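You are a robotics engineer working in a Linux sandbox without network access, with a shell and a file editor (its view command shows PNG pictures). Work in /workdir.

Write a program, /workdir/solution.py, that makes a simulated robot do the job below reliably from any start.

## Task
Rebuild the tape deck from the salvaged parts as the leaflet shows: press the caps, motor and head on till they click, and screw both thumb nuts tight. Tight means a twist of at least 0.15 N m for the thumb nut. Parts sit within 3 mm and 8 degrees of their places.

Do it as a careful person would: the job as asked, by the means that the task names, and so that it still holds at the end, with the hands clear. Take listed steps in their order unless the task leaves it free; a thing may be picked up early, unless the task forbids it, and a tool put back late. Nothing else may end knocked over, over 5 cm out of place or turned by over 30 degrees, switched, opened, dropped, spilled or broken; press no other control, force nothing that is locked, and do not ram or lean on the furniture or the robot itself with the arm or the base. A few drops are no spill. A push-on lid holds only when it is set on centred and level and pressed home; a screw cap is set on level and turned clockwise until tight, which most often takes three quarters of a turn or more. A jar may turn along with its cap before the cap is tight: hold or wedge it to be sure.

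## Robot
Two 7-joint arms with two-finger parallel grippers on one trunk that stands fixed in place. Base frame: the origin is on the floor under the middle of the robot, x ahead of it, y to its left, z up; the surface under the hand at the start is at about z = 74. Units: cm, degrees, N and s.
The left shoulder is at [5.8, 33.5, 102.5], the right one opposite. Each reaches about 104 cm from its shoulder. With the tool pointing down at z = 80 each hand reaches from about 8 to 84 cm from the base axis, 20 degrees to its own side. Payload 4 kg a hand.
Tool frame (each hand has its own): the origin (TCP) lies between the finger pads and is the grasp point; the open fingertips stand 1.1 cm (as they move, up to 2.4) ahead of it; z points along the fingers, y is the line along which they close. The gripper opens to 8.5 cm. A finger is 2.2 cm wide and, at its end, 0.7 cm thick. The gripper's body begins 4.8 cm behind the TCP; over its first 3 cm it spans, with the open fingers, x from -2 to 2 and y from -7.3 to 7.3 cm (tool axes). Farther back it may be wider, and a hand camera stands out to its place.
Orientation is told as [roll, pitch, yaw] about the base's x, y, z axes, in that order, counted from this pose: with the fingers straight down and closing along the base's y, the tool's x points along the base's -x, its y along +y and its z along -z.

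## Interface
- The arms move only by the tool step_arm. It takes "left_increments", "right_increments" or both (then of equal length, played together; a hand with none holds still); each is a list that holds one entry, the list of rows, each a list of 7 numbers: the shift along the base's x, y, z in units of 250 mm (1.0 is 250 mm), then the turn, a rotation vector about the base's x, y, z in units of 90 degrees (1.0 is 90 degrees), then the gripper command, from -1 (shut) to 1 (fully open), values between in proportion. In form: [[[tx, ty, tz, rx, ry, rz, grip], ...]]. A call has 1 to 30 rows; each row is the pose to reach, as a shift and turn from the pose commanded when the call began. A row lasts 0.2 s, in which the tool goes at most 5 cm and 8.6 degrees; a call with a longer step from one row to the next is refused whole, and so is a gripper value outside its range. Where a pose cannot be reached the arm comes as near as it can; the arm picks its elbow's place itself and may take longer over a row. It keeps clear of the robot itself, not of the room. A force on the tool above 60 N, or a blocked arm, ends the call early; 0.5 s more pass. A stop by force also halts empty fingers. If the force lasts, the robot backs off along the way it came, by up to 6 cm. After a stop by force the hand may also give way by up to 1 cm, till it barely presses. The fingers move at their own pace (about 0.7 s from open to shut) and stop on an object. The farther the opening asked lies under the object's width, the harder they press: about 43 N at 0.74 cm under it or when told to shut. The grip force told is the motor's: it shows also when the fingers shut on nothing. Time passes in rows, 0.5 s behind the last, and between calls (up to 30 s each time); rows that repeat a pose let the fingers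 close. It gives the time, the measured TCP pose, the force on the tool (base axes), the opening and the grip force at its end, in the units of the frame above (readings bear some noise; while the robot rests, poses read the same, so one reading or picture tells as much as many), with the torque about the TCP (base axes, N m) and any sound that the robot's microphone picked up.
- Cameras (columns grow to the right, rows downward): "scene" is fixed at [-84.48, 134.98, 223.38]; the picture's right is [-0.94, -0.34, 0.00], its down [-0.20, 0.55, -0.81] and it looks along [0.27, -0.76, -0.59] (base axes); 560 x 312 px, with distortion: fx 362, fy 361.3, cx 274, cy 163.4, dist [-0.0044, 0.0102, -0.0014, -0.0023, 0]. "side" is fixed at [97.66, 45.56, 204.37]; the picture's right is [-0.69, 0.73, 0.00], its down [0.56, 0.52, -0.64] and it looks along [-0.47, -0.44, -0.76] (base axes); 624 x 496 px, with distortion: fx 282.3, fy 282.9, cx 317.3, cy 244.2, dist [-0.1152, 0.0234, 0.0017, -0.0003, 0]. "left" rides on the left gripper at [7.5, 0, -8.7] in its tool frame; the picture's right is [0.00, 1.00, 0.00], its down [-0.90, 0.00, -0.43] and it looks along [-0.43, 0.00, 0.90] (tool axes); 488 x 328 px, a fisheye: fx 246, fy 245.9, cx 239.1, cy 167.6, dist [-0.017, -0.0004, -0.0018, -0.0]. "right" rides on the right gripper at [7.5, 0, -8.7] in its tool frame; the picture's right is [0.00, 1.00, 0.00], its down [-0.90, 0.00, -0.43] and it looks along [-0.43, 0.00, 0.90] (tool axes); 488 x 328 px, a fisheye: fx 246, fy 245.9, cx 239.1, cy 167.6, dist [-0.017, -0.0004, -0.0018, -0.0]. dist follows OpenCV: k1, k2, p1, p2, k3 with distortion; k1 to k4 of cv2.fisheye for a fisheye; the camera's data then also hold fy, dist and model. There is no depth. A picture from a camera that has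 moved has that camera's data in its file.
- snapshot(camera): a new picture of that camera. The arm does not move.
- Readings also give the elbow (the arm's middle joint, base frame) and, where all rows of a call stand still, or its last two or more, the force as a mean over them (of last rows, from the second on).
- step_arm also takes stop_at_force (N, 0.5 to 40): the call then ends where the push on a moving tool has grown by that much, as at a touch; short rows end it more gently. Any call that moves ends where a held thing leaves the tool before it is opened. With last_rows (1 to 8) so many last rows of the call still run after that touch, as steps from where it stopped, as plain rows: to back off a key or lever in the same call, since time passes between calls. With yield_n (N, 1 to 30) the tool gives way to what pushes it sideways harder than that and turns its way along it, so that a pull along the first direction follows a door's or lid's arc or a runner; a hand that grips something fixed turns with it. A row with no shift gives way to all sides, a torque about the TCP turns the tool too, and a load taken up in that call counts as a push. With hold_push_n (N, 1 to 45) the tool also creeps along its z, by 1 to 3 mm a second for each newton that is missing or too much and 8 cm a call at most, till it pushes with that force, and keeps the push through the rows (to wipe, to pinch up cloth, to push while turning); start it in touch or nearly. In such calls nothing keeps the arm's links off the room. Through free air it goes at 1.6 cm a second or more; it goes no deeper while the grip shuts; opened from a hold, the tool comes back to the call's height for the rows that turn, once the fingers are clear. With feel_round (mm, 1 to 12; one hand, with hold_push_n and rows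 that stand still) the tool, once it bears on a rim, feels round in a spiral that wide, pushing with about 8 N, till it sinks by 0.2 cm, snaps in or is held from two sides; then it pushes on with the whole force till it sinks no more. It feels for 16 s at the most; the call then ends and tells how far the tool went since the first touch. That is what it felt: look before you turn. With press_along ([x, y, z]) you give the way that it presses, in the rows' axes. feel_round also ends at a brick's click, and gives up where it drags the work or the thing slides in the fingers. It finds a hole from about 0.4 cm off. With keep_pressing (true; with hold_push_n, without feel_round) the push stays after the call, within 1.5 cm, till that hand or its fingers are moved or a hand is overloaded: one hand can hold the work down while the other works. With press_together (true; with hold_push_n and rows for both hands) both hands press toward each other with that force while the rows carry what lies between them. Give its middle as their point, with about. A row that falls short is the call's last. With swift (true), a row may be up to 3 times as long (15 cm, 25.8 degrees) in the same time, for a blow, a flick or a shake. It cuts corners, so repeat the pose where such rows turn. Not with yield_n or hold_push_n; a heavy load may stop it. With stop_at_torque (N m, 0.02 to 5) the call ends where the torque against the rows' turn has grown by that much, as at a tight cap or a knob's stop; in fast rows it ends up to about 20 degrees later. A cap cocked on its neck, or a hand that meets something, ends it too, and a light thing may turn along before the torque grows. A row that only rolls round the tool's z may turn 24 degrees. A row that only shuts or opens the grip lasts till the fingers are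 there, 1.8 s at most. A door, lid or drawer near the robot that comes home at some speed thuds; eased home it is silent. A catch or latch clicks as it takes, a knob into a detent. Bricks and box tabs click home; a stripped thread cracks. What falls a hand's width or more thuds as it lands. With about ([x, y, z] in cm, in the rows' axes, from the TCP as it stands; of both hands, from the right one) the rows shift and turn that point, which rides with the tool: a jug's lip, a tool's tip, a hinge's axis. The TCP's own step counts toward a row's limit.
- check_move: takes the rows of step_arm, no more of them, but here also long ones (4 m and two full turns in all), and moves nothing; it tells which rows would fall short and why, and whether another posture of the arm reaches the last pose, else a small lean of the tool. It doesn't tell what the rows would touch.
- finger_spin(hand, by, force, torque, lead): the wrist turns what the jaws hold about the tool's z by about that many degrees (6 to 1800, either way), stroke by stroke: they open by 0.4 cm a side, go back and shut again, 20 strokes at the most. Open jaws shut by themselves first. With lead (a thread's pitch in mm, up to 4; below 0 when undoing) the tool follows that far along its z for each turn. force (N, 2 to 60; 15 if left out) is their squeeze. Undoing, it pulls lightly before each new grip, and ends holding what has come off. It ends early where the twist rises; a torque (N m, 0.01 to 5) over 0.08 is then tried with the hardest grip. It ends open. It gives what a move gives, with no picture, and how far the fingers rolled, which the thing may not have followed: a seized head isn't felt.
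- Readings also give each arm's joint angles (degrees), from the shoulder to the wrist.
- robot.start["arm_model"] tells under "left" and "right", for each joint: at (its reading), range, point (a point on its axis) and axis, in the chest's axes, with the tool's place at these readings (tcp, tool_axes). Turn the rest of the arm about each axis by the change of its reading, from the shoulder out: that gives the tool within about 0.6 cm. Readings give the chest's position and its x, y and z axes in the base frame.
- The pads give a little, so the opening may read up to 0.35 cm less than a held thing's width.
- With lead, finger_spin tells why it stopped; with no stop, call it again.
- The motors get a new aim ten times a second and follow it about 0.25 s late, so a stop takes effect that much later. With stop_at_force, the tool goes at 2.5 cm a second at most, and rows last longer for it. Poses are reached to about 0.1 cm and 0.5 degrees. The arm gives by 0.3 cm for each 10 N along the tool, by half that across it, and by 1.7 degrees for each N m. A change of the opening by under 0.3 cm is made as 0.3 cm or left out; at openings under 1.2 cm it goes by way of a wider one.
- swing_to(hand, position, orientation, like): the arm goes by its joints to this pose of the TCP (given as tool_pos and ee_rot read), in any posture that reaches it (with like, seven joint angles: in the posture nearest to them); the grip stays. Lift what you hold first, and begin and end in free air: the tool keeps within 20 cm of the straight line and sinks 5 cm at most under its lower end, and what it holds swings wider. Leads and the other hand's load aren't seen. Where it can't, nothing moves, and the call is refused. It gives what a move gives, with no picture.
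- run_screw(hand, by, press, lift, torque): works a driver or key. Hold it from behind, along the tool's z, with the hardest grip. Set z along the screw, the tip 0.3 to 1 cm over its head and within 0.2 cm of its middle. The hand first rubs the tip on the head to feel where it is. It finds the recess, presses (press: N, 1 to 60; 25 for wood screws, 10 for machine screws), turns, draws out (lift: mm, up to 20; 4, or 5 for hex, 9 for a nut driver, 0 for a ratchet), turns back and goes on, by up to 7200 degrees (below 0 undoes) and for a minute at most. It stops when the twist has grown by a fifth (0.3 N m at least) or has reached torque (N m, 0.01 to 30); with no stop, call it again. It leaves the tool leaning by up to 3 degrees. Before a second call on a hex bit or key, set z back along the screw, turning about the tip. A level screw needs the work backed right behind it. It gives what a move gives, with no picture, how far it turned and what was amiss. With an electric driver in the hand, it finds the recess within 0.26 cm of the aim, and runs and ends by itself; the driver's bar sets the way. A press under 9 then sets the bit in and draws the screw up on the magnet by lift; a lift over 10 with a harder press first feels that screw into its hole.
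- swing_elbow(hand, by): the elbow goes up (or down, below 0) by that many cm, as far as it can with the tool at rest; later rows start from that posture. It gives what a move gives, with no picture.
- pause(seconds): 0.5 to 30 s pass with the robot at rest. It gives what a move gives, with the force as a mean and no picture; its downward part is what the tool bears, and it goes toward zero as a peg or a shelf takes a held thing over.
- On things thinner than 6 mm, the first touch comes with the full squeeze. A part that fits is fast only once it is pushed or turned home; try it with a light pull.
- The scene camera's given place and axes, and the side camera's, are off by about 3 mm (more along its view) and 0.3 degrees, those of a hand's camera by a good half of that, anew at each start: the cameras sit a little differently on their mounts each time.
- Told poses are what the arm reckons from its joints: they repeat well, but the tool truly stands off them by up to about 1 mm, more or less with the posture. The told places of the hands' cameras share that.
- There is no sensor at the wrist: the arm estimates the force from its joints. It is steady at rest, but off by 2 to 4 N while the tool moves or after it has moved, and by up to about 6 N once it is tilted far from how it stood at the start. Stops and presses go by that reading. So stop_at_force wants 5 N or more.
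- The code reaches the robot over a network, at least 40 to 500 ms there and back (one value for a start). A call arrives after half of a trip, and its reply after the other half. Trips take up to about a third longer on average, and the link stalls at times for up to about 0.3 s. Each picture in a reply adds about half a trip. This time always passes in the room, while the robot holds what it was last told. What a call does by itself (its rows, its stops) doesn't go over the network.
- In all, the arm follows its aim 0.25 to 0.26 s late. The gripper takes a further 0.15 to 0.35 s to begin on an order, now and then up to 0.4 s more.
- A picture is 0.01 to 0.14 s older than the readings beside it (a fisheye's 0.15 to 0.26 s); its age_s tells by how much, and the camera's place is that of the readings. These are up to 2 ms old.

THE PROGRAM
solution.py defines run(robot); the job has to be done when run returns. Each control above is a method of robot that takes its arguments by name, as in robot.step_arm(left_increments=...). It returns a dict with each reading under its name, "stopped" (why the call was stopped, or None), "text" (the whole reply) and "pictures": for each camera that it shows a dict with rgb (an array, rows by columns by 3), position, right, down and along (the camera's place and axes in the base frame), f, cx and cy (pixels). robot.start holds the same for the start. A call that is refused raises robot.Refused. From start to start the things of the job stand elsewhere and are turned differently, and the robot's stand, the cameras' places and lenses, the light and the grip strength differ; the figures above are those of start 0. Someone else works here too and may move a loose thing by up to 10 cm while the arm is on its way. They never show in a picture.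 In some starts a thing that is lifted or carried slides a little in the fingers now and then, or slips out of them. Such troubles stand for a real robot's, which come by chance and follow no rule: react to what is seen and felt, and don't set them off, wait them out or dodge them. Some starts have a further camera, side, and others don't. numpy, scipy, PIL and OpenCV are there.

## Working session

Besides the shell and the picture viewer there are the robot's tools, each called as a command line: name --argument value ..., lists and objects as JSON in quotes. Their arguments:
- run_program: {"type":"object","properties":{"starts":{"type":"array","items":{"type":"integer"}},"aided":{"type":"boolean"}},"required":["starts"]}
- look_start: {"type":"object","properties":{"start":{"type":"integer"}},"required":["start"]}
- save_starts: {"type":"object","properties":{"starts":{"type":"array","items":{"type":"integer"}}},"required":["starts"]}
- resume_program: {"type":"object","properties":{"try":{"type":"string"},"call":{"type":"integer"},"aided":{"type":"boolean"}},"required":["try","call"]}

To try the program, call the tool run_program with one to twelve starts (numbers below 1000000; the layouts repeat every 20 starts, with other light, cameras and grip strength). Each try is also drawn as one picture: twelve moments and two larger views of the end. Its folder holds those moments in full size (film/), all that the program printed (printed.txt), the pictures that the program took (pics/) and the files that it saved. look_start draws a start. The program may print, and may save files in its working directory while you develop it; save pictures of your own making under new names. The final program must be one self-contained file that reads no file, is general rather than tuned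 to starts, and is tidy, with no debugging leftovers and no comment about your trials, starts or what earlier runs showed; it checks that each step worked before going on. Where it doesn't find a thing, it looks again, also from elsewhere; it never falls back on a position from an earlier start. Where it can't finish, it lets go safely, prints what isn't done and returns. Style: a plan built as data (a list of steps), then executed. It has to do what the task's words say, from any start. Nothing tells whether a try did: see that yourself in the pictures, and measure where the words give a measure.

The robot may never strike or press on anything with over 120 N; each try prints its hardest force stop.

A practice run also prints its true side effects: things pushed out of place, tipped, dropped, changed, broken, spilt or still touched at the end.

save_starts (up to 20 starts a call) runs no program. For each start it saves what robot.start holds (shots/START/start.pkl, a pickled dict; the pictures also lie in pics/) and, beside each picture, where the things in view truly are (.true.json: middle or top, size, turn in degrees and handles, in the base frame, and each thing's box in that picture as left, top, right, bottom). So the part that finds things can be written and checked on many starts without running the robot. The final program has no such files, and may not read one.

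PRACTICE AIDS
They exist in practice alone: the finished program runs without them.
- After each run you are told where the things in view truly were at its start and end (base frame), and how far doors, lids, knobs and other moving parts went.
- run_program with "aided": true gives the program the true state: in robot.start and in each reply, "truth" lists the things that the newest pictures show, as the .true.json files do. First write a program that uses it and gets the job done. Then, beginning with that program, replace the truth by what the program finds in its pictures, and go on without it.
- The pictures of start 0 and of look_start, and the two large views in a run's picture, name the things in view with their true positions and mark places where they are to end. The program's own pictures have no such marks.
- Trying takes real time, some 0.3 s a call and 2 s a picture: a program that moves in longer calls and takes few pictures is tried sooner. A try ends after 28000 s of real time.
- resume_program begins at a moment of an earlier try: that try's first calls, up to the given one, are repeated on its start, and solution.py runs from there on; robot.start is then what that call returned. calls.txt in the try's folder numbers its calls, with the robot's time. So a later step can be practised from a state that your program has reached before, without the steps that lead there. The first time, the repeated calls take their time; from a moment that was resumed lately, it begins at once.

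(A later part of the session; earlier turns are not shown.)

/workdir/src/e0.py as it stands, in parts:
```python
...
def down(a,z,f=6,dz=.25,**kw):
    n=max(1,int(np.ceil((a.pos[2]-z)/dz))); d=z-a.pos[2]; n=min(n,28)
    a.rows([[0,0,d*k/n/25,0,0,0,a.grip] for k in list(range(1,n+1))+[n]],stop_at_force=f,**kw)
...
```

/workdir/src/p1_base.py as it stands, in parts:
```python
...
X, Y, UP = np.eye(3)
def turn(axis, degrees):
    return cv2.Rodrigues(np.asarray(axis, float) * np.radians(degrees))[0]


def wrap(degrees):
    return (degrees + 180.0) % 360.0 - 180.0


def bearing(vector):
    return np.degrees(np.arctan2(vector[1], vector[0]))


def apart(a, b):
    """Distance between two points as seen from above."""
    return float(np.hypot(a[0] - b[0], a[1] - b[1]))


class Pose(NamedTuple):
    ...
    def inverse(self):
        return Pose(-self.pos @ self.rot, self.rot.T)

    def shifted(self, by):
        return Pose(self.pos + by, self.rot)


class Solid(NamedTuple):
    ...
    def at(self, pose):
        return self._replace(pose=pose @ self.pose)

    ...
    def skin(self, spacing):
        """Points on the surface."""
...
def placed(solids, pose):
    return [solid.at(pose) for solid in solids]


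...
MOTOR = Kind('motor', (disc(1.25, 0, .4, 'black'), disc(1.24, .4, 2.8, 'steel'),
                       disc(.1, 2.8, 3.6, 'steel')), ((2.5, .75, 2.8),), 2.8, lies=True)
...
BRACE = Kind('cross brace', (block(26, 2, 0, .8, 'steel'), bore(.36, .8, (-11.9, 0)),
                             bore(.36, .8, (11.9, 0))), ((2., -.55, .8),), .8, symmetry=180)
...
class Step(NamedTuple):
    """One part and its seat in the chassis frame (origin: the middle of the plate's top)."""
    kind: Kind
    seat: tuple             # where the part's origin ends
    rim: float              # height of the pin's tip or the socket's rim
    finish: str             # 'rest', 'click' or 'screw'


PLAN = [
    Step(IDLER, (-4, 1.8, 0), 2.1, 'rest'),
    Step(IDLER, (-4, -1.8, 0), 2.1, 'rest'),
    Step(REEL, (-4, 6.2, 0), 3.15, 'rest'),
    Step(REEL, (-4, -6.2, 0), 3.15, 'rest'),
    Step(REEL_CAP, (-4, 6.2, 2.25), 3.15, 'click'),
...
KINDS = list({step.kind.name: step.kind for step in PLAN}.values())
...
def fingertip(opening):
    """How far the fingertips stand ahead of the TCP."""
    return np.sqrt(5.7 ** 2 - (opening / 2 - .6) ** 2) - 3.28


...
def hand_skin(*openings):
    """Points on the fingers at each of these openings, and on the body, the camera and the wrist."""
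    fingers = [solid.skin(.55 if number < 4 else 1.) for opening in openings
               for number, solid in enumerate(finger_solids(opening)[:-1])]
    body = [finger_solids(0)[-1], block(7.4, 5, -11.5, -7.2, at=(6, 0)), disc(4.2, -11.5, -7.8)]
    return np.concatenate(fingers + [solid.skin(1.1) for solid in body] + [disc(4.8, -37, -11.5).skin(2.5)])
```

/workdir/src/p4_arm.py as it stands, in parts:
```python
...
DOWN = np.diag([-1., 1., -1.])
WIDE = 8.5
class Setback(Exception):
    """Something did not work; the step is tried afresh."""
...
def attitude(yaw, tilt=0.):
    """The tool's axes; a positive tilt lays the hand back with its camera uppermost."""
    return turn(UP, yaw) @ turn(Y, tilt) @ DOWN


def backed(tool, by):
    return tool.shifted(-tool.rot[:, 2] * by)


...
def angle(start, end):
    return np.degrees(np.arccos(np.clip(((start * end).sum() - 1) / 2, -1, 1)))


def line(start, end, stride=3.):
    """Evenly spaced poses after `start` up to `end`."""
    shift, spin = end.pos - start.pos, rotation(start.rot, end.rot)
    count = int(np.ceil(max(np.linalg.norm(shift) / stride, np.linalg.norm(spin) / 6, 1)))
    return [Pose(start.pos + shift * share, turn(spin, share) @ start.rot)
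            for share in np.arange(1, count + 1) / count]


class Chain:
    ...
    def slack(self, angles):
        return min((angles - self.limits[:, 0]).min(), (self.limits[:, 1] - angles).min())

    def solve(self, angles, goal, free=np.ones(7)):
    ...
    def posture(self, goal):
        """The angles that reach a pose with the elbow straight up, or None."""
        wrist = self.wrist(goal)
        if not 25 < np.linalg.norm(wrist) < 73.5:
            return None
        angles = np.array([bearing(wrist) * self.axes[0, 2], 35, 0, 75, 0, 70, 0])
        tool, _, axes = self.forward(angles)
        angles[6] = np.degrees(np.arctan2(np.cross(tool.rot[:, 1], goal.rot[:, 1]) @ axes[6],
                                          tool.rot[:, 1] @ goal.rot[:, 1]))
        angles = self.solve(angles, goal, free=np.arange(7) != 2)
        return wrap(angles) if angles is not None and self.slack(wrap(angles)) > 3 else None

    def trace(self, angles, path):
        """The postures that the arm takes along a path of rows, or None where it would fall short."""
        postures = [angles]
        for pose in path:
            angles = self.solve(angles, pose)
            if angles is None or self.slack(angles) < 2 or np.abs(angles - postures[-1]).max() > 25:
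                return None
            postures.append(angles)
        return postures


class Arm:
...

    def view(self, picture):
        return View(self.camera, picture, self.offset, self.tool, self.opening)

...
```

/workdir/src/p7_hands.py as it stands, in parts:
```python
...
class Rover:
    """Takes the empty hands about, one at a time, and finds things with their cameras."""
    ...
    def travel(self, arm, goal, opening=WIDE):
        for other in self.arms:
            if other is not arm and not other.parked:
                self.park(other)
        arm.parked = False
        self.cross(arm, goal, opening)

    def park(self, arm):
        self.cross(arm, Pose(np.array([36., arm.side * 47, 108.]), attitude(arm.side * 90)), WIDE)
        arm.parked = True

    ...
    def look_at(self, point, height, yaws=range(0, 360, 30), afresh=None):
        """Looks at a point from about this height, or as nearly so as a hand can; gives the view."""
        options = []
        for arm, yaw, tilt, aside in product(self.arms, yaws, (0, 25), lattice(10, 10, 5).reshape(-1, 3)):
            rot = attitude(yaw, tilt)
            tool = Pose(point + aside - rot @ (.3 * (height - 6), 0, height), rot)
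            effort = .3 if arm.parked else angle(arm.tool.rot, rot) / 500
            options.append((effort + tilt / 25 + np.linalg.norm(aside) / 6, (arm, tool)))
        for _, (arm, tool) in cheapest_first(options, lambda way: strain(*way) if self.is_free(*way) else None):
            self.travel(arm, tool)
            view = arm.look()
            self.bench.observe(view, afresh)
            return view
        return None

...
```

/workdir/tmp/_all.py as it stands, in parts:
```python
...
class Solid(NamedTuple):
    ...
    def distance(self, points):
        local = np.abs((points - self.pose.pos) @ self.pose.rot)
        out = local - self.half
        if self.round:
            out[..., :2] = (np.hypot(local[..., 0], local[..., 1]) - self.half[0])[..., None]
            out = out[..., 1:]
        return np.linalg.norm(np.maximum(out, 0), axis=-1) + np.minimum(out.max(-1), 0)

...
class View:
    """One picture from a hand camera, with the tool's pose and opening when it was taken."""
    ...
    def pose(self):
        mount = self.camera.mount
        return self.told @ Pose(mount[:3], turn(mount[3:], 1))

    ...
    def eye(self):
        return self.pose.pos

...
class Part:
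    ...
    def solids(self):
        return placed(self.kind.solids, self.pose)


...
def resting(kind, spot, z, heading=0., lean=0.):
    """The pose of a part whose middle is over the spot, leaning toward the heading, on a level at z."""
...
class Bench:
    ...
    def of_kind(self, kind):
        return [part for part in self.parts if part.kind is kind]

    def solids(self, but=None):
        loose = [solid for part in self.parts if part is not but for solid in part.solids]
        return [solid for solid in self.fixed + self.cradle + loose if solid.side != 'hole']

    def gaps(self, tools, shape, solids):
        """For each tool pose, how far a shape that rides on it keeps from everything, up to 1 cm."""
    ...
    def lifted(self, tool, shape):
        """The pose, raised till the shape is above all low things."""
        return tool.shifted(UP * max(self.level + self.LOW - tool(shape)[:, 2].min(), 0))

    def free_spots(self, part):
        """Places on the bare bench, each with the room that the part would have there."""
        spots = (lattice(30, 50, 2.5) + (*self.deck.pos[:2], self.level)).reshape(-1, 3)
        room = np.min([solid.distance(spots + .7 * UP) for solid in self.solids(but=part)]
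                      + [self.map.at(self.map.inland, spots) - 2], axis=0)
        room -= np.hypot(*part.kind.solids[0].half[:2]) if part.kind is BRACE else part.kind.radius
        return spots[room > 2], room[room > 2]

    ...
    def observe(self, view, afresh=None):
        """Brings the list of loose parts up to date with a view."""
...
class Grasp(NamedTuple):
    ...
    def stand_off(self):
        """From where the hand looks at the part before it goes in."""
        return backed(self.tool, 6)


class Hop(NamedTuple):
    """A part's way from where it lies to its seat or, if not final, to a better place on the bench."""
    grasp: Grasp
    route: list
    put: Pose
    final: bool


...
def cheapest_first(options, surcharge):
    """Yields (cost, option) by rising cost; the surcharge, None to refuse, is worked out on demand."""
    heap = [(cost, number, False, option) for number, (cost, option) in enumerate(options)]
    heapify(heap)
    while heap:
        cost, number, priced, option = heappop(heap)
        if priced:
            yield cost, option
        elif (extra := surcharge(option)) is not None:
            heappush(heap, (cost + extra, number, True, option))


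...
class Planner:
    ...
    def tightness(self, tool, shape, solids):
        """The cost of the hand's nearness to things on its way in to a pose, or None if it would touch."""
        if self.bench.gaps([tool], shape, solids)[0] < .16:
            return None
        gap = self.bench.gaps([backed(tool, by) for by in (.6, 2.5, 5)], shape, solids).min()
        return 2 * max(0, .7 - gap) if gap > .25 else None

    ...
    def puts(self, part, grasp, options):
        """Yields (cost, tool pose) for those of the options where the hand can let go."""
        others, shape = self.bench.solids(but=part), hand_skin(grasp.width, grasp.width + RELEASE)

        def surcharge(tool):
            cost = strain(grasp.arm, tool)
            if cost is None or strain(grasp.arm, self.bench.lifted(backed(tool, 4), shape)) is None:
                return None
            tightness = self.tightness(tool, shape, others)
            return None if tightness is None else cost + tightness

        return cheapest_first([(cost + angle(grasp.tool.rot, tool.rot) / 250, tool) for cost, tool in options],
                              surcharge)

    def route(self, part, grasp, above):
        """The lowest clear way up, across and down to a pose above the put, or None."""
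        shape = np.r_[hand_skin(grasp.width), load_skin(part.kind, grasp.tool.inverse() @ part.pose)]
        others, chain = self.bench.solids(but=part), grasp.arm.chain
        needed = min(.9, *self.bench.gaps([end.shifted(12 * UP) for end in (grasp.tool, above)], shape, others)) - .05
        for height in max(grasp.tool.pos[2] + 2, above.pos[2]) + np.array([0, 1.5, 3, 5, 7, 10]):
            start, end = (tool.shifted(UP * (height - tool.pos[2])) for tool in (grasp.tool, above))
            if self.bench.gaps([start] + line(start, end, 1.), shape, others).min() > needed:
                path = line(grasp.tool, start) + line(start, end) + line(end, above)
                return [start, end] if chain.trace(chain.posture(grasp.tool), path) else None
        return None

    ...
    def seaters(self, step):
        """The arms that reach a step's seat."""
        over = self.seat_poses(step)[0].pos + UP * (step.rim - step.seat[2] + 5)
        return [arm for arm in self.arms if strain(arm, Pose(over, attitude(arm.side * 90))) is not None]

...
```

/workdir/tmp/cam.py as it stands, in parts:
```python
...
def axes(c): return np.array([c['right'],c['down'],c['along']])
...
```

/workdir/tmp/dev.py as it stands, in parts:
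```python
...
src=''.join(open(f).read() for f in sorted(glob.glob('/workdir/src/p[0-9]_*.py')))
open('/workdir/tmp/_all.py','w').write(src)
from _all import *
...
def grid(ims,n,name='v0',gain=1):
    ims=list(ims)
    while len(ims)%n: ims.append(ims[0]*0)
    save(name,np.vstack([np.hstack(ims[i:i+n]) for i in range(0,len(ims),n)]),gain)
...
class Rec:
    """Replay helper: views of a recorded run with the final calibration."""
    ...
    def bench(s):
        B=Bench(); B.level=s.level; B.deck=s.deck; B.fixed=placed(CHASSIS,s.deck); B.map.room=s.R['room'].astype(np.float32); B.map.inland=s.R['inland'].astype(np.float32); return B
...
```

View /workdir/tmp/v0.png

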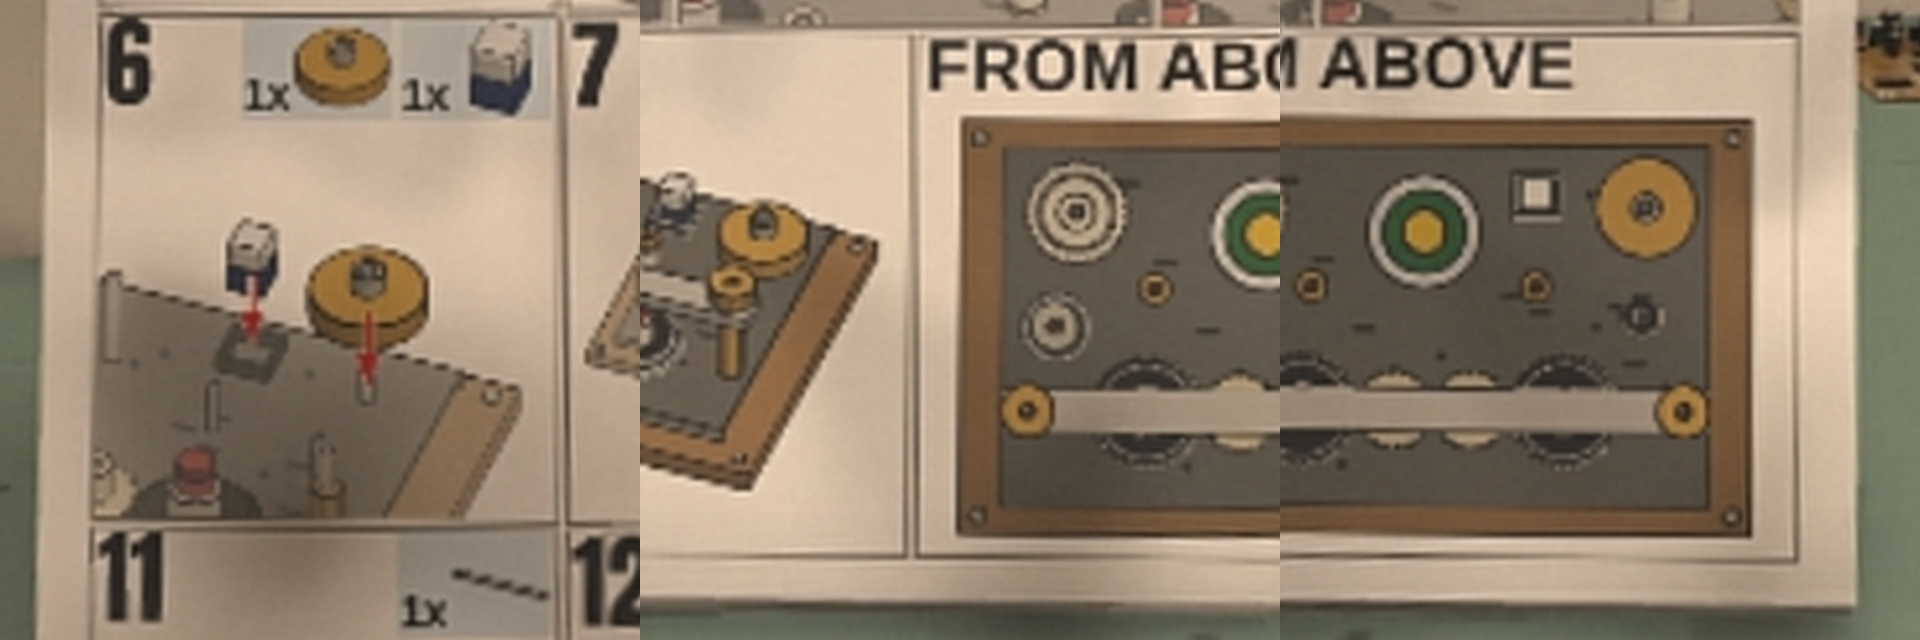

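```bash
cd /workdir && cp -r src src_bak_015 && cat > src/p6_plan.py <<'EOF'


# ---------------------------------------------------------------- planning a move of a part

class Grasp(NamedTuple):
    arm: Arm
    tool: Pose
    tilt: float
    held: Pose              # the part in the tool frame
    width: float
    opening: float

    @property
    def stand_off(self):
        """From where the hand looks at the part before it goes in."""
        return backed(self.tool, 6)


class Hop(NamedTuple):
    """A part's way from where it lies to its seat or, if not final, to a better place on the bench."""
    grasp: Grasp
    route: list
    put: Pose
    final: bool


RELEASE = .9            # how much wider than a part the jaws open to let go of it


def cheapest_first(options, surcharge):
    """Yields (cost, option) by rising cost; the surcharge, None to refuse, is worked out on demand."""
    heap = [(cost, number, False, option) for number, (cost, option) in enumerate(options)]
    heapify(heap)
    while heap:
        cost, number, priced, option = heappop(heap)
        if priced:
            yield cost, option
        elif (extra := surcharge(option)) is not None:
            heappush(heap, (cost + extra, number, True, option))


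def strain(arm, tool):
    """The cost of an arm's posture at a pose; None if out of reach or near the trunk or the other arm."""
    wrist = backed(tool, arm.chain.hand).pos
    keeps_off = min(arm.side * tool.pos[1], arm.side * wrist[1]) > -25 and wrist[0] > 16
    angles = arm.chain.posture(tool) if keeps_off else None
    if angles is None:
        return None
    return max(0, 30 - arm.chain.slack(angles)) / 30 + max(0, 10 - arm.side * tool.pos[1]) / 60


def load_skin(kind, held):
    return held(np.concatenate([solid.skin(.6) for solid in kind.solids]))


class Planner:
    TILTS = (-35, 68)       # the hand's tilts between which it clears the bench

    def __init__(self, arms, bench):
        self.arms, self.bench = arms, bench

    def tightness(self, tool, shape, solids):
        """The cost of the hand's nearness to things on its way in to a pose, or None if it would touch."""
        if self.bench.gaps([tool], shape, solids)[0] < .16:
            return None
        gap = self.bench.gaps([backed(tool, by) for by in (.6, 2.5, 5)], shape, solids).min()
        return 2 * max(0, .7 - gap) if gap > .25 else None

    @staticmethod
    def holds(part, yaw, tilt):
        """Yields (cost, width, tool pose) for the ways in which the pads can cover enough of a part."""
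        rot = attitude(yaw, tilt)
        for width, low, high in part.kind.grips:
            middle = part.pose(UP * (low + high) / 2)
            axis = np.linspace(low - high, high - low, 21)[:, None] / 2 * (part.pose.rot[:, 2] @ rot)
            deepest = (high - low) / 2 - .25 if tilt == 0 and part.lean < 1 else 1.
            for over, slide in product(deepest - .25 * np.arange(6), (0, -.35, .35, -.7, .7)):
                covered = (high - low) * np.mean((np.abs(axis[:, 0] - slide) < 1) & (axis[:, 2] < over - .1))
                if covered > .42:
                    yield (1.5 * abs(slide) + max(0, 1.5 - covered) + (deepest - over) / 5, width,
                           Pose(middle + rot @ (slide, 0, over - fingertip(width)), rot))

    def grasps(self, part, arms, tilts, rolls=(0,)):
        """Yields (cost, grasp), the best for each attitude of each hand; a roll is about the part's axis."""
        others, heading = self.bench.solids(but=part), bearing(part.pose.rot[:, 1]) - 90
        yaws = heading + np.arange(0, 360, part.kind.symmetry if part.lean % 180 < 1 else 180)

        def surcharge(grasp):
            flanges = [solid for solid in part.solids if solid.half[1] > grasp.width / 2 + .1]
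            return self.tightness(grasp.tool, hand_skin(grasp.width, grasp.opening), others + flanges)

        def work_out(way):
            arm, yaw, tilt, roll, found = way
            rolled = part.pose @ Pose(np.zeros(3), turn(UP, roll))
            options = []
            for (cost, width, tool), spare in product(self.holds(part, yaw, tilt), (1.5, .9)):
                held = tool.inverse() @ part.pose
                options.append((cost + (1.5 - spare) / 2, Grasp(arm, rolled @ held.inverse(), tilt, held, width,
                                                                width + spare)))
            if not options or strain(arm, options[0][1].tool) is None:
                return None
            for cost, grasp in islice(cheapest_first(options, surcharge), 1):
                strains = [strain(arm, grasp.tool), strain(arm, self.bench.lifted(grasp.stand_off, hand_skin(WIDE)))]
                found.append(grasp)
                return None if None in strains else cost + strains[0]
            return None

        ways = [(abs(tilt) / 45 + abs(roll) / 8 + arm.effort(attitude(yaw, tilt)), (arm, yaw, tilt, roll, []))
                for arm, yaw, tilt, roll in product(arms, yaws, tilts, rolls)]
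        return ((cost, way[-1][0]) for cost, way in cheapest_first(ways, work_out))

    def puts(self, part, grasp, options):
        """Yields (cost, tool pose) for those of the options where the hand can let go."""
        others, shape = self.bench.solids(but=part), hand_skin(grasp.width, grasp.width + RELEASE)

        def surcharge(tool):
            cost = strain(grasp.arm, tool)
            if cost is None or strain(grasp.arm, self.bench.lifted(backed(tool, 4), shape)) is None:
                return None
            tightness = self.tightness(tool, shape, others)
            return None if tightness is None else cost + tightness

        return cheapest_first([(cost + angle(grasp.tool.rot, tool.rot) / 250, tool) for cost, tool in options],
                              surcharge)

    def route(self, part, grasp, above):
        """The lowest clear way up, across and down to a pose above the put, or None."""
        shape = np.r_[hand_skin(grasp.width), load_skin(part.kind, grasp.held)]
        others, chain = self.bench.solids(but=part), grasp.arm.chain
        needed = min(.9, *self.bench.gaps([end.shifted(12 * UP) for end in (grasp.tool, above)], shape, others)) - .05
        for height in max(grasp.tool.pos[2] + 2, above.pos[2]) + np.array([0, 1.5, 3, 5, 7, 10]):
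            start, end = (tool.shifted(UP * (height - tool.pos[2])) for tool in (grasp.tool, above))
            if self.bench.gaps([start] + line(start, end, 1.), shape, others).min() > needed:
                path = line(grasp.tool, start) + line(start, end) + line(end, above)
                return [start, end] if chain.trace(chain.posture(grasp.tool), path) else None
        return None

    def best_hop(self, part, grasps, options, step=None, useful=lambda pose: True):
        """The cheapest way to carry a part to one of the options: to a step's seat, or else to the bench."""
        best, lowest = None, np.inf
        hover = step.entry + .6 if step else 1.
        for cost, grasp in islice(grasps, 40):
            if cost > lowest - .5:
                break
            for more, put in islice(self.puts(part, grasp, options(grasp)), 20):
                if cost + more > lowest:
                    break
                route = self.route(part, grasp, put.shifted(UP * hover))
                if route and useful(put @ grasp.held):
                    best, lowest = Hop(grasp, route, put, step is not None), cost + more
            if best and not step:
                break
        return best

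    def seat_poses(self, step):
        return [self.bench.deck @ Pose(np.array(step.seat, float), turn(UP, spin))
                for spin in range(90, 450, step.kind.symmetry)]

    def seaters(self, step):
        """The arms that reach a step's seat."""
        over = self.seat_poses(step)[0].pos + UP * (step.entry + 5)
        return [arm for arm in self.arms if strain(arm, Pose(over, attitude(arm.side * 90))) is not None]

    def places(self, part, step, room_wanted):
        """Free spots on the bench, well apart, as (cost, spot); those near the part and its seat are cheap."""
        seat, seaters, places = self.seat_poses(step)[0].pos, self.seaters(step), []
        for spot, room in zip(*self.bench.free_spots(part)):
            reaching = [arm for arm in self.arms if arm.side * spot[1] > -18
                        and 33 < np.linalg.norm(arm.chain.wrist(Pose(spot + 6 * UP, DOWN))) < 68]
            if reaching and self.bench.map.at(self.bench.map.room, spot) > 9:
                handy = any(arm in seaters for arm in reaching)
                places.append((apart(spot, part.middle) / 30 + apart(spot, seat) / 60
                               + max(0, room_wanted - room) / 4 + 2 * (not handy), spot))
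        chosen = []
        for cost, spot in sorted(places, key=lambda place: place[0]):
            if len(chosen) < 30 and all(apart(spot, other) > 4.5 for _, other in chosen):
                chosen.append((cost, spot))
        return chosen

    @staticmethod
    def put_downs(part, grasp, tilt, places, yaw_step):
        """(cost, tool pose) for each way to set a held part down at these places with this tilt."""
        load, middle, found = load_skin(part.kind, grasp.held), grasp.held(UP * part.kind.length / 2), []
        for yaw in bearing(grasp.tool.rot[:, 1]) - 90 + np.arange(0, 360, yaw_step):
            rot = attitude(yaw, tilt)
            lowest = min((load @ rot[2]).min(), (hand_skin(grasp.width) @ rot[2]).min() - .2)
            drop = (load @ rot[2]).min() - lowest
            offset = -rot @ middle * (1, 1, 0) - lowest * UP
            found += [(cost + 3 * drop, Pose(spot + offset, rot)) for cost, spot in places if drop < 1]
        return found

    def final_hop(self, part, step):
        def options(grasp):
            return [(0, seat @ grasp.held.inverse()) for seat in self.seat_poses(step)]

        return self.best_hop(part, self.grasps(part, self.seaters(step), [0]), options, step)

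    def righting_hop(self, part, step):
        """A move that stands a part up, or turns it half way if it is upside down."""
        places = self.places(part, step, 5)

        def options(grasp):
            upright = np.degrees(np.arctan2(grasp.held.rot[0, 2], -grasp.held.rot[2, 2]))
            tilt = np.clip(upright, *self.TILTS)
            lean = abs(upright - tilt)
            if lean > max(8, part.lean - 85):
                return []
            return [(cost + lean / 15, put) for cost, put in self.put_downs(part, grasp, tilt, places, 20)]

        return self.best_hop(part, self.grasps(part, self.arms, (-30, 60, -25, 65, -35, 55)), options)

    def advance(self, part, step):
        return self.final_hop(part, step) if part.lean < 1 else self.righting_hop(part, step)

    def shifting_hop(self, part, step):
        """A move that takes a part, as it lies, to a place from where it can go on."""
        places, lying, here = self.places(part, step, 5 if part.lean < 1 else 10), part.lean % 180 > 1, part.pose

        def useful(pose):
            part.pose = pose
            onward = self.advance(part, step)
            part.pose = here
            return onward is not None

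        def options(grasp):
            return self.put_downs(part, grasp, grasp.tilt, places, 60 if lying else 30)

        grasps = self.grasps(part, self.arms, (0, 15, 30, 45, -15, -30), (0, -14, 14) if lying else (0,))
        return self.best_hop(part, grasps, options, useful=useful)

    def next_hop(self, part, step):
        return self.advance(part, step) or self.shifting_hop(part, step)
EOF
python3 - <<'EOF'
import re
p='/workdir/src/p1_base.py'; s=open(p).read()
s=s.replace("""    finish: str             # 'rest', 'click' or 'screw'
""","""    finish: str             # 'rest', 'click' or 'screw'

    @property
    def entry(self):
        \"\"\"How far the part sinks from where it meets the rim.\"\"\"
        return self.rim - self.seat[2]
""")
open(p,'w').write(s)
p='/workdir/src/p4_arm.py'; s=open(p).read()
s=s.replace("""    def view(self, picture):
        return View(""","""    def effort(self, rot):
        \"\"\"A small cost for calling on this hand with these axes.\"\"\"
        return .3 if self.parked else angle(self.tool.rot, rot) / 500

    def view(self, picture):
        return View(""")
open(p,'w').write(s)
p='/workdir/src/p7_hands.py'; s=open(p).read()
s=s.replace("""            effort = .3 if arm.parked else angle(arm.tool.rot, rot) / 500
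            options.append((effort + tilt""","""            options.append((arm.effort(rot) + tilt""")
s=s.replace("np.array([36., arm.side * 47, 108.])","np.array([32., arm.side * 58, 110.])")
open(p,'w').write(s)
EOF
cat > tmp/simplan.py <<'EOF'
from dev import *
import sys,copy
RUN={0:'015_start0',6:'015_start6',15:'015_start15',16:'015_start16',13:None}
for s in (1,2,3,4,7,18): RUN[s]=f'013_start{s}'
for s in (5,8,9,10,11,12,14,17,19): RUN[s]=f'016_start{s}'
KN={k.name:k for k in KINDS}
class FakeArm(Arm):
    def __init__(s,a):
        s.__dict__.update(a.__dict__); s._tool=Pose(np.array([32.,s.side*58,110]),attitude(s.side*90)); s._q=s.chain.posture(s._tool); s.parked=True; s.asked=WIDE; s.n=0
    tool=property(lambda s:s._tool); angles=property(lambda s:s._q)
    def go(s,goal,stride=3.,within=.3):
        q=s.chain.trace(s._q,line(s._tool,goal,stride))
        if q is None: raise Setback(f'short {s._tool.pos} -> {goal.pos} {s._q}')
        s._q=q[-1]; s._tool=goal
    def grip(s,o): s.asked=o
    def swing(s,goal,q): s._q=q; s._tool=goal
def world(s):
    r=Rec(RUN[s]+'/'); B=r.bench()
    # replay the survey for the parts
    for n,v in sorted([(n,v) for n,v in r.views.items() if n<=76 and v.tool.pos[2]>100],key=lambda p:-p[1].eye[1]): B.observe(v)
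    T=[]
    for f in glob.glob(f'/workdir/shots/{s}/pics/*.true.json'):
        J=json.load(open(f)); T+=J if isinstance(J,list) else J['things']
    return r,B,T
def ang(T): yaw = bearing(T.rot[:, 1]) - 90; z = turn(UP, -yaw) @ T.rot[:, 2]; return round(wrap(yaw)), round(np.degrees(np.arctan2(-z[0], -z[2]))), round(np.degrees(np.arcsin(T.rot[2,1])))
def simulate(s,seed=None,verbose=False):
    r,B,T=world(s); rng=np.random.default_rng(seed)
    B.parts=[p for p in B.parts if not (p.kind is MOTOR and p.seen_from>90)]
    arms=[FakeArm(a) for a in r.arms.values()]; P=Planner(arms,B); Rv=Rover(arms,B); out=[]; t0=time.process_time(); worst=0
    for step in PLAN:
        c=sorted(B.of_kind(step.kind),key=lambda p:p.seen_from+apart(p.middle,B.deck.pos))
        if not c: out.append('MISSING '+step.kind.name); continue
        part=c[0]; hs=''
        if seed is not None and step.kind is not BRACE:
            spots,room=B.free_spots(part); near=[q for q in spots if apart(q,part.middle)<10.5 and B.map.at(B.map.room,q)>4 and q[0]<85]
            if near: part.pose=resting(part.kind,near[rng.integers(len(near))],B.level,rng.uniform(0,360),90. if part.kind.lies else 0.)
        for _ in range(5):
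            t=time.process_time(); h=P.next_hop(part,step); worst=max(worst,time.process_time()-t)
            if h is None: hs+=f'NONE{part.middle[:2]} lean {part.lean:.0f} head {bearing(part.pose.rot[:,2]):.0f}'; break
            g=h.grasp; a=g.arm
            if verbose: print(step.kind.name,part.middle,a.name,ang(g.tool),g.held.pos,'->',ang(h.put),h.put.pos,h.final)
            try:
                Rv.travel(a,g.stand_off,g.opening); a.go(g.tool); a.grip(g.width)
                for p in h.route+[h.put]: a.go(p)
                a.grip(g.width+RELEASE); a.go(backed(h.put,4))
            except Setback as e: hs+=f'[{e}]'; a._tool=backed(h.put,4); a._q=a.chain.posture(a._tool)
            new=h.put@g.held; hs+=a.name[0].upper() if h.final else a.name[0]+('^' if abs(Part(part.kind,new).lean-part.lean)>30 else '')+('~' if ang(g.tool)[2] else '')
            if h.final: break
            l=Part(part.kind,new).lean
            part.pose=resting(part.kind,new(UP*part.kind.length/2),B.level,bearing(new.rot[:,1])-90 if l<20 else bearing(new.rot[:,2]),0. if l<20 else 90.)
        B.parts.remove(part); B.wanted.remove(step.kind); B.fixed=placed(step.kind.solids,P.seat_poses(step)[0])+B.fixed
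        out.append(hs if 'NONE' not in hs and '[' not in hs else step.kind.name+':'+hs)
    print(s,seed,' '.join(out),f'{time.process_time()-t0:.0f}s worst {worst:.0f}',flush=True)
if __name__=='__main__':
    seed=None if sys.argv[1]=='-' else int(sys.argv[1])
    for s in map(int,sys.argv[2:]): simulate(s,None if seed is None else seed+s,len(sys.argv)==3)
EOF
cd tmp && export OMP_NUM_THREADS=1 OPENBLAS_NUM_THREADS=1; python3 -c "import dev"; (python3 simplan.py - 0 1 2 3 4 5 6 7 8 9 > a.txt 2>&1 &  sleep 2; python3 simplan.py - 10 11 12 14 15 16 17 18 19 > b.txt 2>&1; wait); cat a.txt b.txt
```

```text
Traceback (most recent call last):
  File "/workdir/tmp/simplan.py", line 56, in <module>
    for s in map(int,sys.argv[2:]): simulate(s,None if seed is None else seed+s,len(sys.argv)==3)
                                    ~~~~~~~~^^^^^^^^^^^^^^^^^^^^^^^^^^^^^^^^^^^^^^^^^^^^^^^^^^^^^
  File "/workdir/tmp/simplan.py", line 27, in simulate
    r,B,T=world(s); rng=np.random.default_rng(seed)
          ~~~~~^^^
  File "/workdir/tmp/simplan.py", line 18, in world
    r=Rec(RUN[s]+'/'); B=r.bench()
  File "/workdir/tmp/dev.py", line 42, in __init__
    s.dir=glob.glob(f'/workdir/runs/{run}*')[0]; s.R=R=pickle.load(open(s.dir+'/rec.pkl','rb'))
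                                                                   ~~~~^^^^^^^^^^^^^^^^^^^^^^^
FileNotFoundError: [Errno 2] No such file or directory: '/workdir/runs/015_start0/film/rec.pkl'
Traceback (most recent call last):
  File "/workdir/tmp/simplan.py", line 56, in <module>
    for s in map(int,sys.argv[2:]): simulate(s,None if seed is None else seed+s,len(sys.argv)==3)
                                    ~~~~~~~~^^^^^^^^^^^^^^^^^^^^^^^^^^^^^^^^^^^^^^^^^^^^^^^^^^^^^
  File "/workdir/tmp/simplan.py", line 27, in simulate
    r,B,T=world(s); rng=np.random.default_rng(seed)
          ~~~~~^^^
  File "/workdir/tmp/simplan.py", line 18, in world
    r=Rec(RUN[s]+'/'); B=r.bench()
  File "/workdir/tmp/dev.py", line 42, in __init__
    s.dir=glob.glob(f'/workdir/runs/{run}*')[0]; s.R=R=pickle.load(open(s.dir+'/rec.pkl','rb'))
                                                                   ~~~~^^^^^^^^^^^^^^^^^^^^^^^
FileNotFoundError: [Errno 2] No such file or directory: '/workdir/runs/016_start10/film/rec.pkl'
```

```bash
cd /workdir/tmp && python3 - <<'EOF'
s=open('dev.py').read()
s=s.replace("s.dir=glob.glob(f'/workdir/runs/{run}*')[0];","s.dir=f'/workdir/runs/{run}';")
s=s.replace("open('/workdir/tmp/_all.py','w').write(src)","import os\nif not os.path.exists('/workdir/tmp/_all.py') or open('/workdir/tmp/_all.py').read()!=src: open('/workdir/tmp/_all.py','w').write(src)")
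open('dev.py','w').write(s)
s=open('simplan.py').read()
s=s.replace("Rec(RUN[s]+'/')","Rec(RUN[s])")
open('simplan.py','w').write(s)
EOF
export OMP_NUM_THREADS=1 OPENBLAS_NUM_THREADS=1; python3 -c "import dev"; (python3 simplan.py - 0 1 2 3 4 5 6 7 8 9 > a.txt 2>&1 &  python3 simplan.py - 10 11 12 14 15 16 17 18 19 > b.txt 2>&1; wait); cat a.txt b.txt
```

```text
0 None L L reel table:[no clear way leads there]L L L L l^L L R rr^R R L R L rL L L rL R 22s worst 6
1 None L L L L L lL l^L L R audio head:r[short [ 45.84 -33.74  86.85] -> [ 45.84 -33.74  82.45] [-10.98  18.02   0.   133.47 -62.3   14.24 -89.89]]r^R R L R R R R L L L 16s worst 3
2 None L L L L L L l^L MISSING cam gear R audio head:r[short [ 43.25 -59.52  79.  ] -> [ 43.46 -61.9   79.  ] [-65.99  40.31 -33.7  127.23 -60.47 -13.07 -94.33]]r^R R R R R R R L R R 12s worst 2
3 None L L L L L L l^L L rR r^R R L L R R R L R R 19s worst 4
4 None lL L L L lL L l^L L R r^R R L R R R R L R R 26s worst 6
5 None L L L L L L ll^L L R r^R R R R R R R L L R 17s worst 3
6 None lL lL L L L L motor:NONE[79.24  9.59] lean 90 head 80 L R audio head:NONE[ 63.56 -16.04] lean 90 head 180 R rR R R R L L R rR 31s worst 6
7 None L L L L L L lr^L L L r^R R R R R R rR L R R 22s worst 4
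8 None L lL L L L L l^L L R r^R R R R R R R L R R 18s worst 6
9 None L L L L L L l^L L R rr^R R R R R rR rR L lL R 55s worst 15
10 None L lL L L L lL l^L L R rr^R R L R rL rL L L rL R 22s worst 7
11 None L L L L L L motor:NONE[68.92 15.48] lean 90 head 60 L R rr^R R guide roller:[no clear way leads there]L R R R R L R R 18s worst 4
12 None L L L L L L l~l^L L R r^R R L R rL rL rL L L R 14s worst 3
14 None L L L L L L motor:[short [57.5  36.8  78.93] -> [57.28 31.8  78.93] [  -9.25   38.03   -4.73  118.16  -14.79   -1.03 -159.03]]l^L L R l^R R L R R R R L R R 15s worst 4
15 None L lL L L L L ll^L L R audio head:r[short [ 43.19 -42.97  79.  ] -> [ 50.59 -33.1   79.  ] [ -38.     33.35  -10.2   136.02 -111.67   14.4   -19.41]]r^R R R R R R R L R R 20s worst 4
16 None L L L L L L l^L MISSING cam gear R audio head:NONE[67.6  -5.22] lean 90 head 100 R R R R R R L R R 13s worst 3
17 None L L L L L L l~l^L L R r^R R R R R R R L R R 18s worst 3
18 None L L L lL R R r^L L R l^L R R R R R R L R R 15s worst 2
19 None L L L L L R l^L L R r^R R R R R R R L R R 13s worst 2
```

```bash
cd /workdir && python3 - <<'EOF'
p='/workdir/src/p6_plan.py'; s=open(p).read()
a=s.index("    @staticmethod\n    def holds("); b=s.index("    def puts(self")
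s=s[:a]+'''    @staticmethod
    def holds(part, rot):
        """Yields (cost, width, tool pose) for the ways in which the pads can cover enough of a part."""
        def tool(middle, width, slide, over):
            return Pose(middle + rot @ (slide, 0, over - fingertip(width)), rot)

        axis, slides = part.pose.rot[:, 2] @ rot, (0, -.35, .35, -.7, .7)
        if abs(axis[1]) > .9:                       # end to end
            for over, slide in product((.8, .55, .3), slides):
                yield 1.5 + 1.5 * abs(slide) - over, part.kind.length, tool(part.middle, part.kind.length, slide, over)
            return
        for width, low, high in part.kind.grips:
            stretch = np.linspace(low - high, high - low, 21)[:, None] / 2 * axis
            deepest = (high - low) / 2 - .25 if abs(axis[2]) > .99 else 1.
            for over, slide in product(deepest - .25 * np.arange(6), slides):
                covered = (high - low) * np.mean((np.abs(stretch[:, 0] - slide) < 1) & (stretch[:, 2] < over - .1))
                if covered > .42:
                    yield (1.5 * abs(slide) + max(0, 1.5 - covered) + (deepest - over) / 5, width,
                           tool(part.pose(UP * (low + high) / 2), width, slide, over))

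    def grasps(self, part, arms, tilts, yaw_step):
        """Yields (cost, grasp), the best for each attitude of each hand."""
        others, heading, best = self.bench.solids(but=part), bearing(part.pose.rot[:, 1]) - 90, {}

        def tightness(grasp):
            flanges = [solid for solid in part.solids
                       if solid.half[1] > grasp.width / 2 + .1 and grasp.width != part.kind.length]
            return self.tightness(grasp.tool, hand_skin(grasp.width, grasp.opening), others + flanges)

        def surcharge(way):
            arm, yaw, tilt = way
            options = [(cost + (1.5 - spare) / 2, Grasp(arm, tool, tilt, tool.inverse() @ part.pose, width, width + spare))
                       for cost, width, tool in self.holds(part, attitude(yaw, tilt)) for spare in (1.5, .9)]
            if options and strain(arm, options[0][1].tool) is not None:
                for cost, grasp in islice(cheapest_first(options, tightness), 1):
                    best[way], above = grasp, self.bench.lifted(grasp.stand_off, hand_skin(WIDE))
                    strains = strain(arm, grasp.tool), strain(arm, above)
                    return None if None in strains else cost + strains[0]
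            return None

        ways = [(abs(tilt) / 45 + arm.effort(attitude(yaw, tilt)), (arm, yaw, tilt))
                for arm, yaw, tilt in product(arms, heading + np.arange(0, 360, yaw_step), tilts)]
        return ((cost, best[way]) for cost, way in cheapest_first(ways, surcharge))

'''+s[b:]
s=s.replace("self.grasps(part, self.seaters(step), [0]), options, step)","self.grasps(part, self.seaters(step), [0], part.kind.symmetry), options, step)")
s=s.replace("""        return self.best_hop(part, self.grasps(part, self.arms, (-30, 60, -25, 65, -35, 55)), options)""","""        grasps = self.grasps(part, self.arms, (-30, 60, -25, 65, -35, 55), 180 if part.lean < 179 else part.kind.symmetry)
        return self.best_hop(part, grasps, options)""")
s=s.replace("(0, 15, 30, 45, -15, -30), (0, -14, 14) if lying else (0,))","(0, 15, 30, 45, -15, -30), 90 if lying else part.kind.symmetry)")
open(p,'w').write(s)
p='/workdir/src/p4_arm.py'; s=open(p).read()
s=s.replace("""        return min((angles - self.limits[:, 0]).min(), (self.limits[:, 1] - angles).min())
""","""        \"\"\"Degrees left to the nearest limit, or to a wrist so straight that it moves badly.\"\"\"
        return min((angles - self.limits[:, 0]).min(), (self.limits[:, 1] - angles).min(), abs(angles[5]) - 14)
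""")
open(p,'w').write(s)
EOF
cd tmp; export OMP_NUM_THREADS=1 OPENBLAS_NUM_THREADS=1; python3 -c "import dev"; (python3 simplan.py - 0 1 2 3 4 5 6 7 8 9 > a.txt 2>&1 &  python3 simplan.py - 10 11 12 14 15 16 17 18 19 > b.txt 2>&1; wait); cat a.txt b.txt
```

```text
0 None L L reel table:[no clear way leads there]L L L L l^L L R rr^R R L R L rL L L rL R 22s worst 6
1 None L L L lL L lR l^L L R audio head:r[short [ 43.32 -31.38  80.41] -> [ 50.58 -26.71  80.41] [ 32.22  32.17  10.62 137.85  99.21  21.33  18.86]]r^R R R rR R R R L L L 30s worst 7
2 None R R R L L L l^L MISSING cam gear R rr^R R R R R R R L R R 13s worst 2
3 None L L L lL L L l^L lL rR r^R R L L R R R L R R 23s worst 3
4 None lL L L L lL R motor:[short [55.4 26.6 80.3] -> [57.25 33.53 80.3 ] [ -11.81   38.65   -5.12  122.93 -104.48   23.02  -30.74]]l^L L R r^R R L R R R R L R R 23s worst 5
5 None L L L L L R ll^L L R r^R rR R R R R R L L L 22s worst 4
6 None lL lL L L L L lr^L L R rr^R R rR R R R R L R rR 36s worst 6
7 None L L L R R R rr^R L L audio head:[short [ 44.3  -27.27  82.43] -> [ 46.24 -28.9   76.99] [ 31.27  27.99   6.48 130.02  60.9   22.61  57.1 ]]r^R R R R R rR rR L R R 26s worst 4
8 None R lL L L L L l^L L rR r^R R R R R R R L R R 23s worst 7
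9 None L L L L L L l^L L R rr^R R R R L lR drum cap:[no clear way leads there]rR L lL R 62s worst 18
10 None L lL L L L lL l^L L R rr^R R L R rL rL L L rL R 21s worst 7
11 None L L L L reel cap:[no clear way leads there]L L motor:NONE[68.92 15.48] lean 90 head 60 L R rr^R R guide roller:[no clear way leads there]L R R R R L L L 16s worst 3
12 None L L L L L L ll^L L R r^R R L R rL rL rL L L L 15s worst 3
14 None L L L L L L ll^L L R l^L R R R R R R L R R 14s worst 3
15 None L lL L R R L ll^L L R audio head:r[short [ 45.51 -48.04  80.4 ] -> [ 48.05 -45.68  80.4 ] [-49.87  35.07 -14.14 129.7  -89.95  17.4  -33.2 ]]r^R R R R R R L L R R 22s worst 4
16 None L L L L L L l^R MISSING cam gear R ll^L R L R R R L L R R 17s worst 3
17 None R L L L L L rl^L L L r^R R L R R rR rR L R R 25s worst 4
18 None L L R lL R R r^R L R l^R R R R R R R L R rR 18s worst 3
19 None L L L L L R l^L L R audio head:[no clear way leads there]rr^R R R R R L R L R R 19s worst 7
```

```bash
cd /workdir && python3 - <<'EOF'
p='/workdir/src/p4_arm.py'; s=open(p).read()
s=s.replace("""        \"\"\"Degrees left to the nearest limit, or to a wrist so straight that it moves badly.\"\"\"
        return min((angles - self.limits[:, 0]).min(), (self.limits[:, 1] - angles).min(), abs(angles[5]) - 14)
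""","""        return min((angles - self.limits[:, 0]).min(), (self.limits[:, 1] - angles).min())

    def is_sound(self, angles):
        \"\"\"Whether a posture keeps off the joints' limits and off a straight wrist, which moves badly.\"\"\"
        return angles is not None and self.slack(angles) > 4 and abs(angles[5]) > 17
""")
s=s.replace("""        angles = self.solve(angles, goal, free=np.arange(7) != 2)
        return wrap(angles) if angles is not None and self.slack(wrap(angles)) > 3 else None""","""        angles = self.solve(angles, goal, free=np.arange(7) != 2)
        return wrap(angles) if angles is not None and self.is_sound(wrap(angles)) else None""")
s=s.replace("if angles is None or self.slack(angles) < 2 or np.abs","if not self.is_sound(angles) or np.abs")
open(p,'w').write(s)
p='/workdir/tmp/simplan.py'; s=open(p).read()
s=s.replace("""        q=s.chain.trace(s._q,line(s._tool,goal,stride))
""","""        s.chain.is_sound=lambda q: q is not None and s.chain.slack(q)>0 and abs(q[5])>8
        q=s.chain.trace(s._q,line(s._tool,goal,stride)); del s.chain.is_sound
""")
s=s.replace("except Setback as e: hs+=f'[{e}]';","except Setback as e: hs+=f'[{e} {a.tool.pos} {ang(a.tool)} -> {g.stand_off.pos} {ang(g.tool)}]';")
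open(p,'w').write(s)
EOF
cd tmp; cat > t1.py <<'EOF'
from simplan import *
ims=[]
for s in (0,11,6,9):
    r,B,T=world(s); m=B.map
    im=np.zeros(m.SHAPE+(3,),np.uint8); im[m.inland>0]=(60,110,60); im[m.room<=0]=(200,200,200)
    for sol in B.solids():
        d=sol._replace(half=sol.half+UP*(9 if abs(sol.pose.rot[2,2])>.9 else 0)).distance(m.points+75*UP)<0; im[d]=np.clip(im[d].astype(int)+(60,20,20),0,255)
    im=im[40:400,140:640][::-1,::-1]; ims.append(cv2.resize(im,None,fx=1.6,fy=1.6))
grid(ims,2)
EOF
python3 t1.py; python3 simplan.py - 0 11 9 19
```

```text
0 None L L reel table:[no clear way leads there [58.12  3.33 86.57] (45, 0, 0) -> [75.66 16.95 83.43] (105, 0, 0)]L L L L l^L L R rr^R R L R L rL L L rL R 21s worst 6
11 None L L L L L L motor:NONE[68.92 15.48] lean 90 head 60 L R rr^R R guide roller:[no clear way leads there [ 32.  58. 110.] (90, 0, 0) -> [68.87 -0.99 82.69] (0, 0, 0)]L R R R R L R R 16s worst 3
9 None L L L L L L l^L L R rr^R R R R R rR rR L lL R 50s worst 14
19 None L L L L L R l^L L R audio head:[no clear way leads there [ 57.5  -15.09  86.55] (-120, 0, 0) -> [ 69.26 -29.92  82.72] (-180, 0, 0)]rr^R R R R R R R L R R 15s worst 5
```

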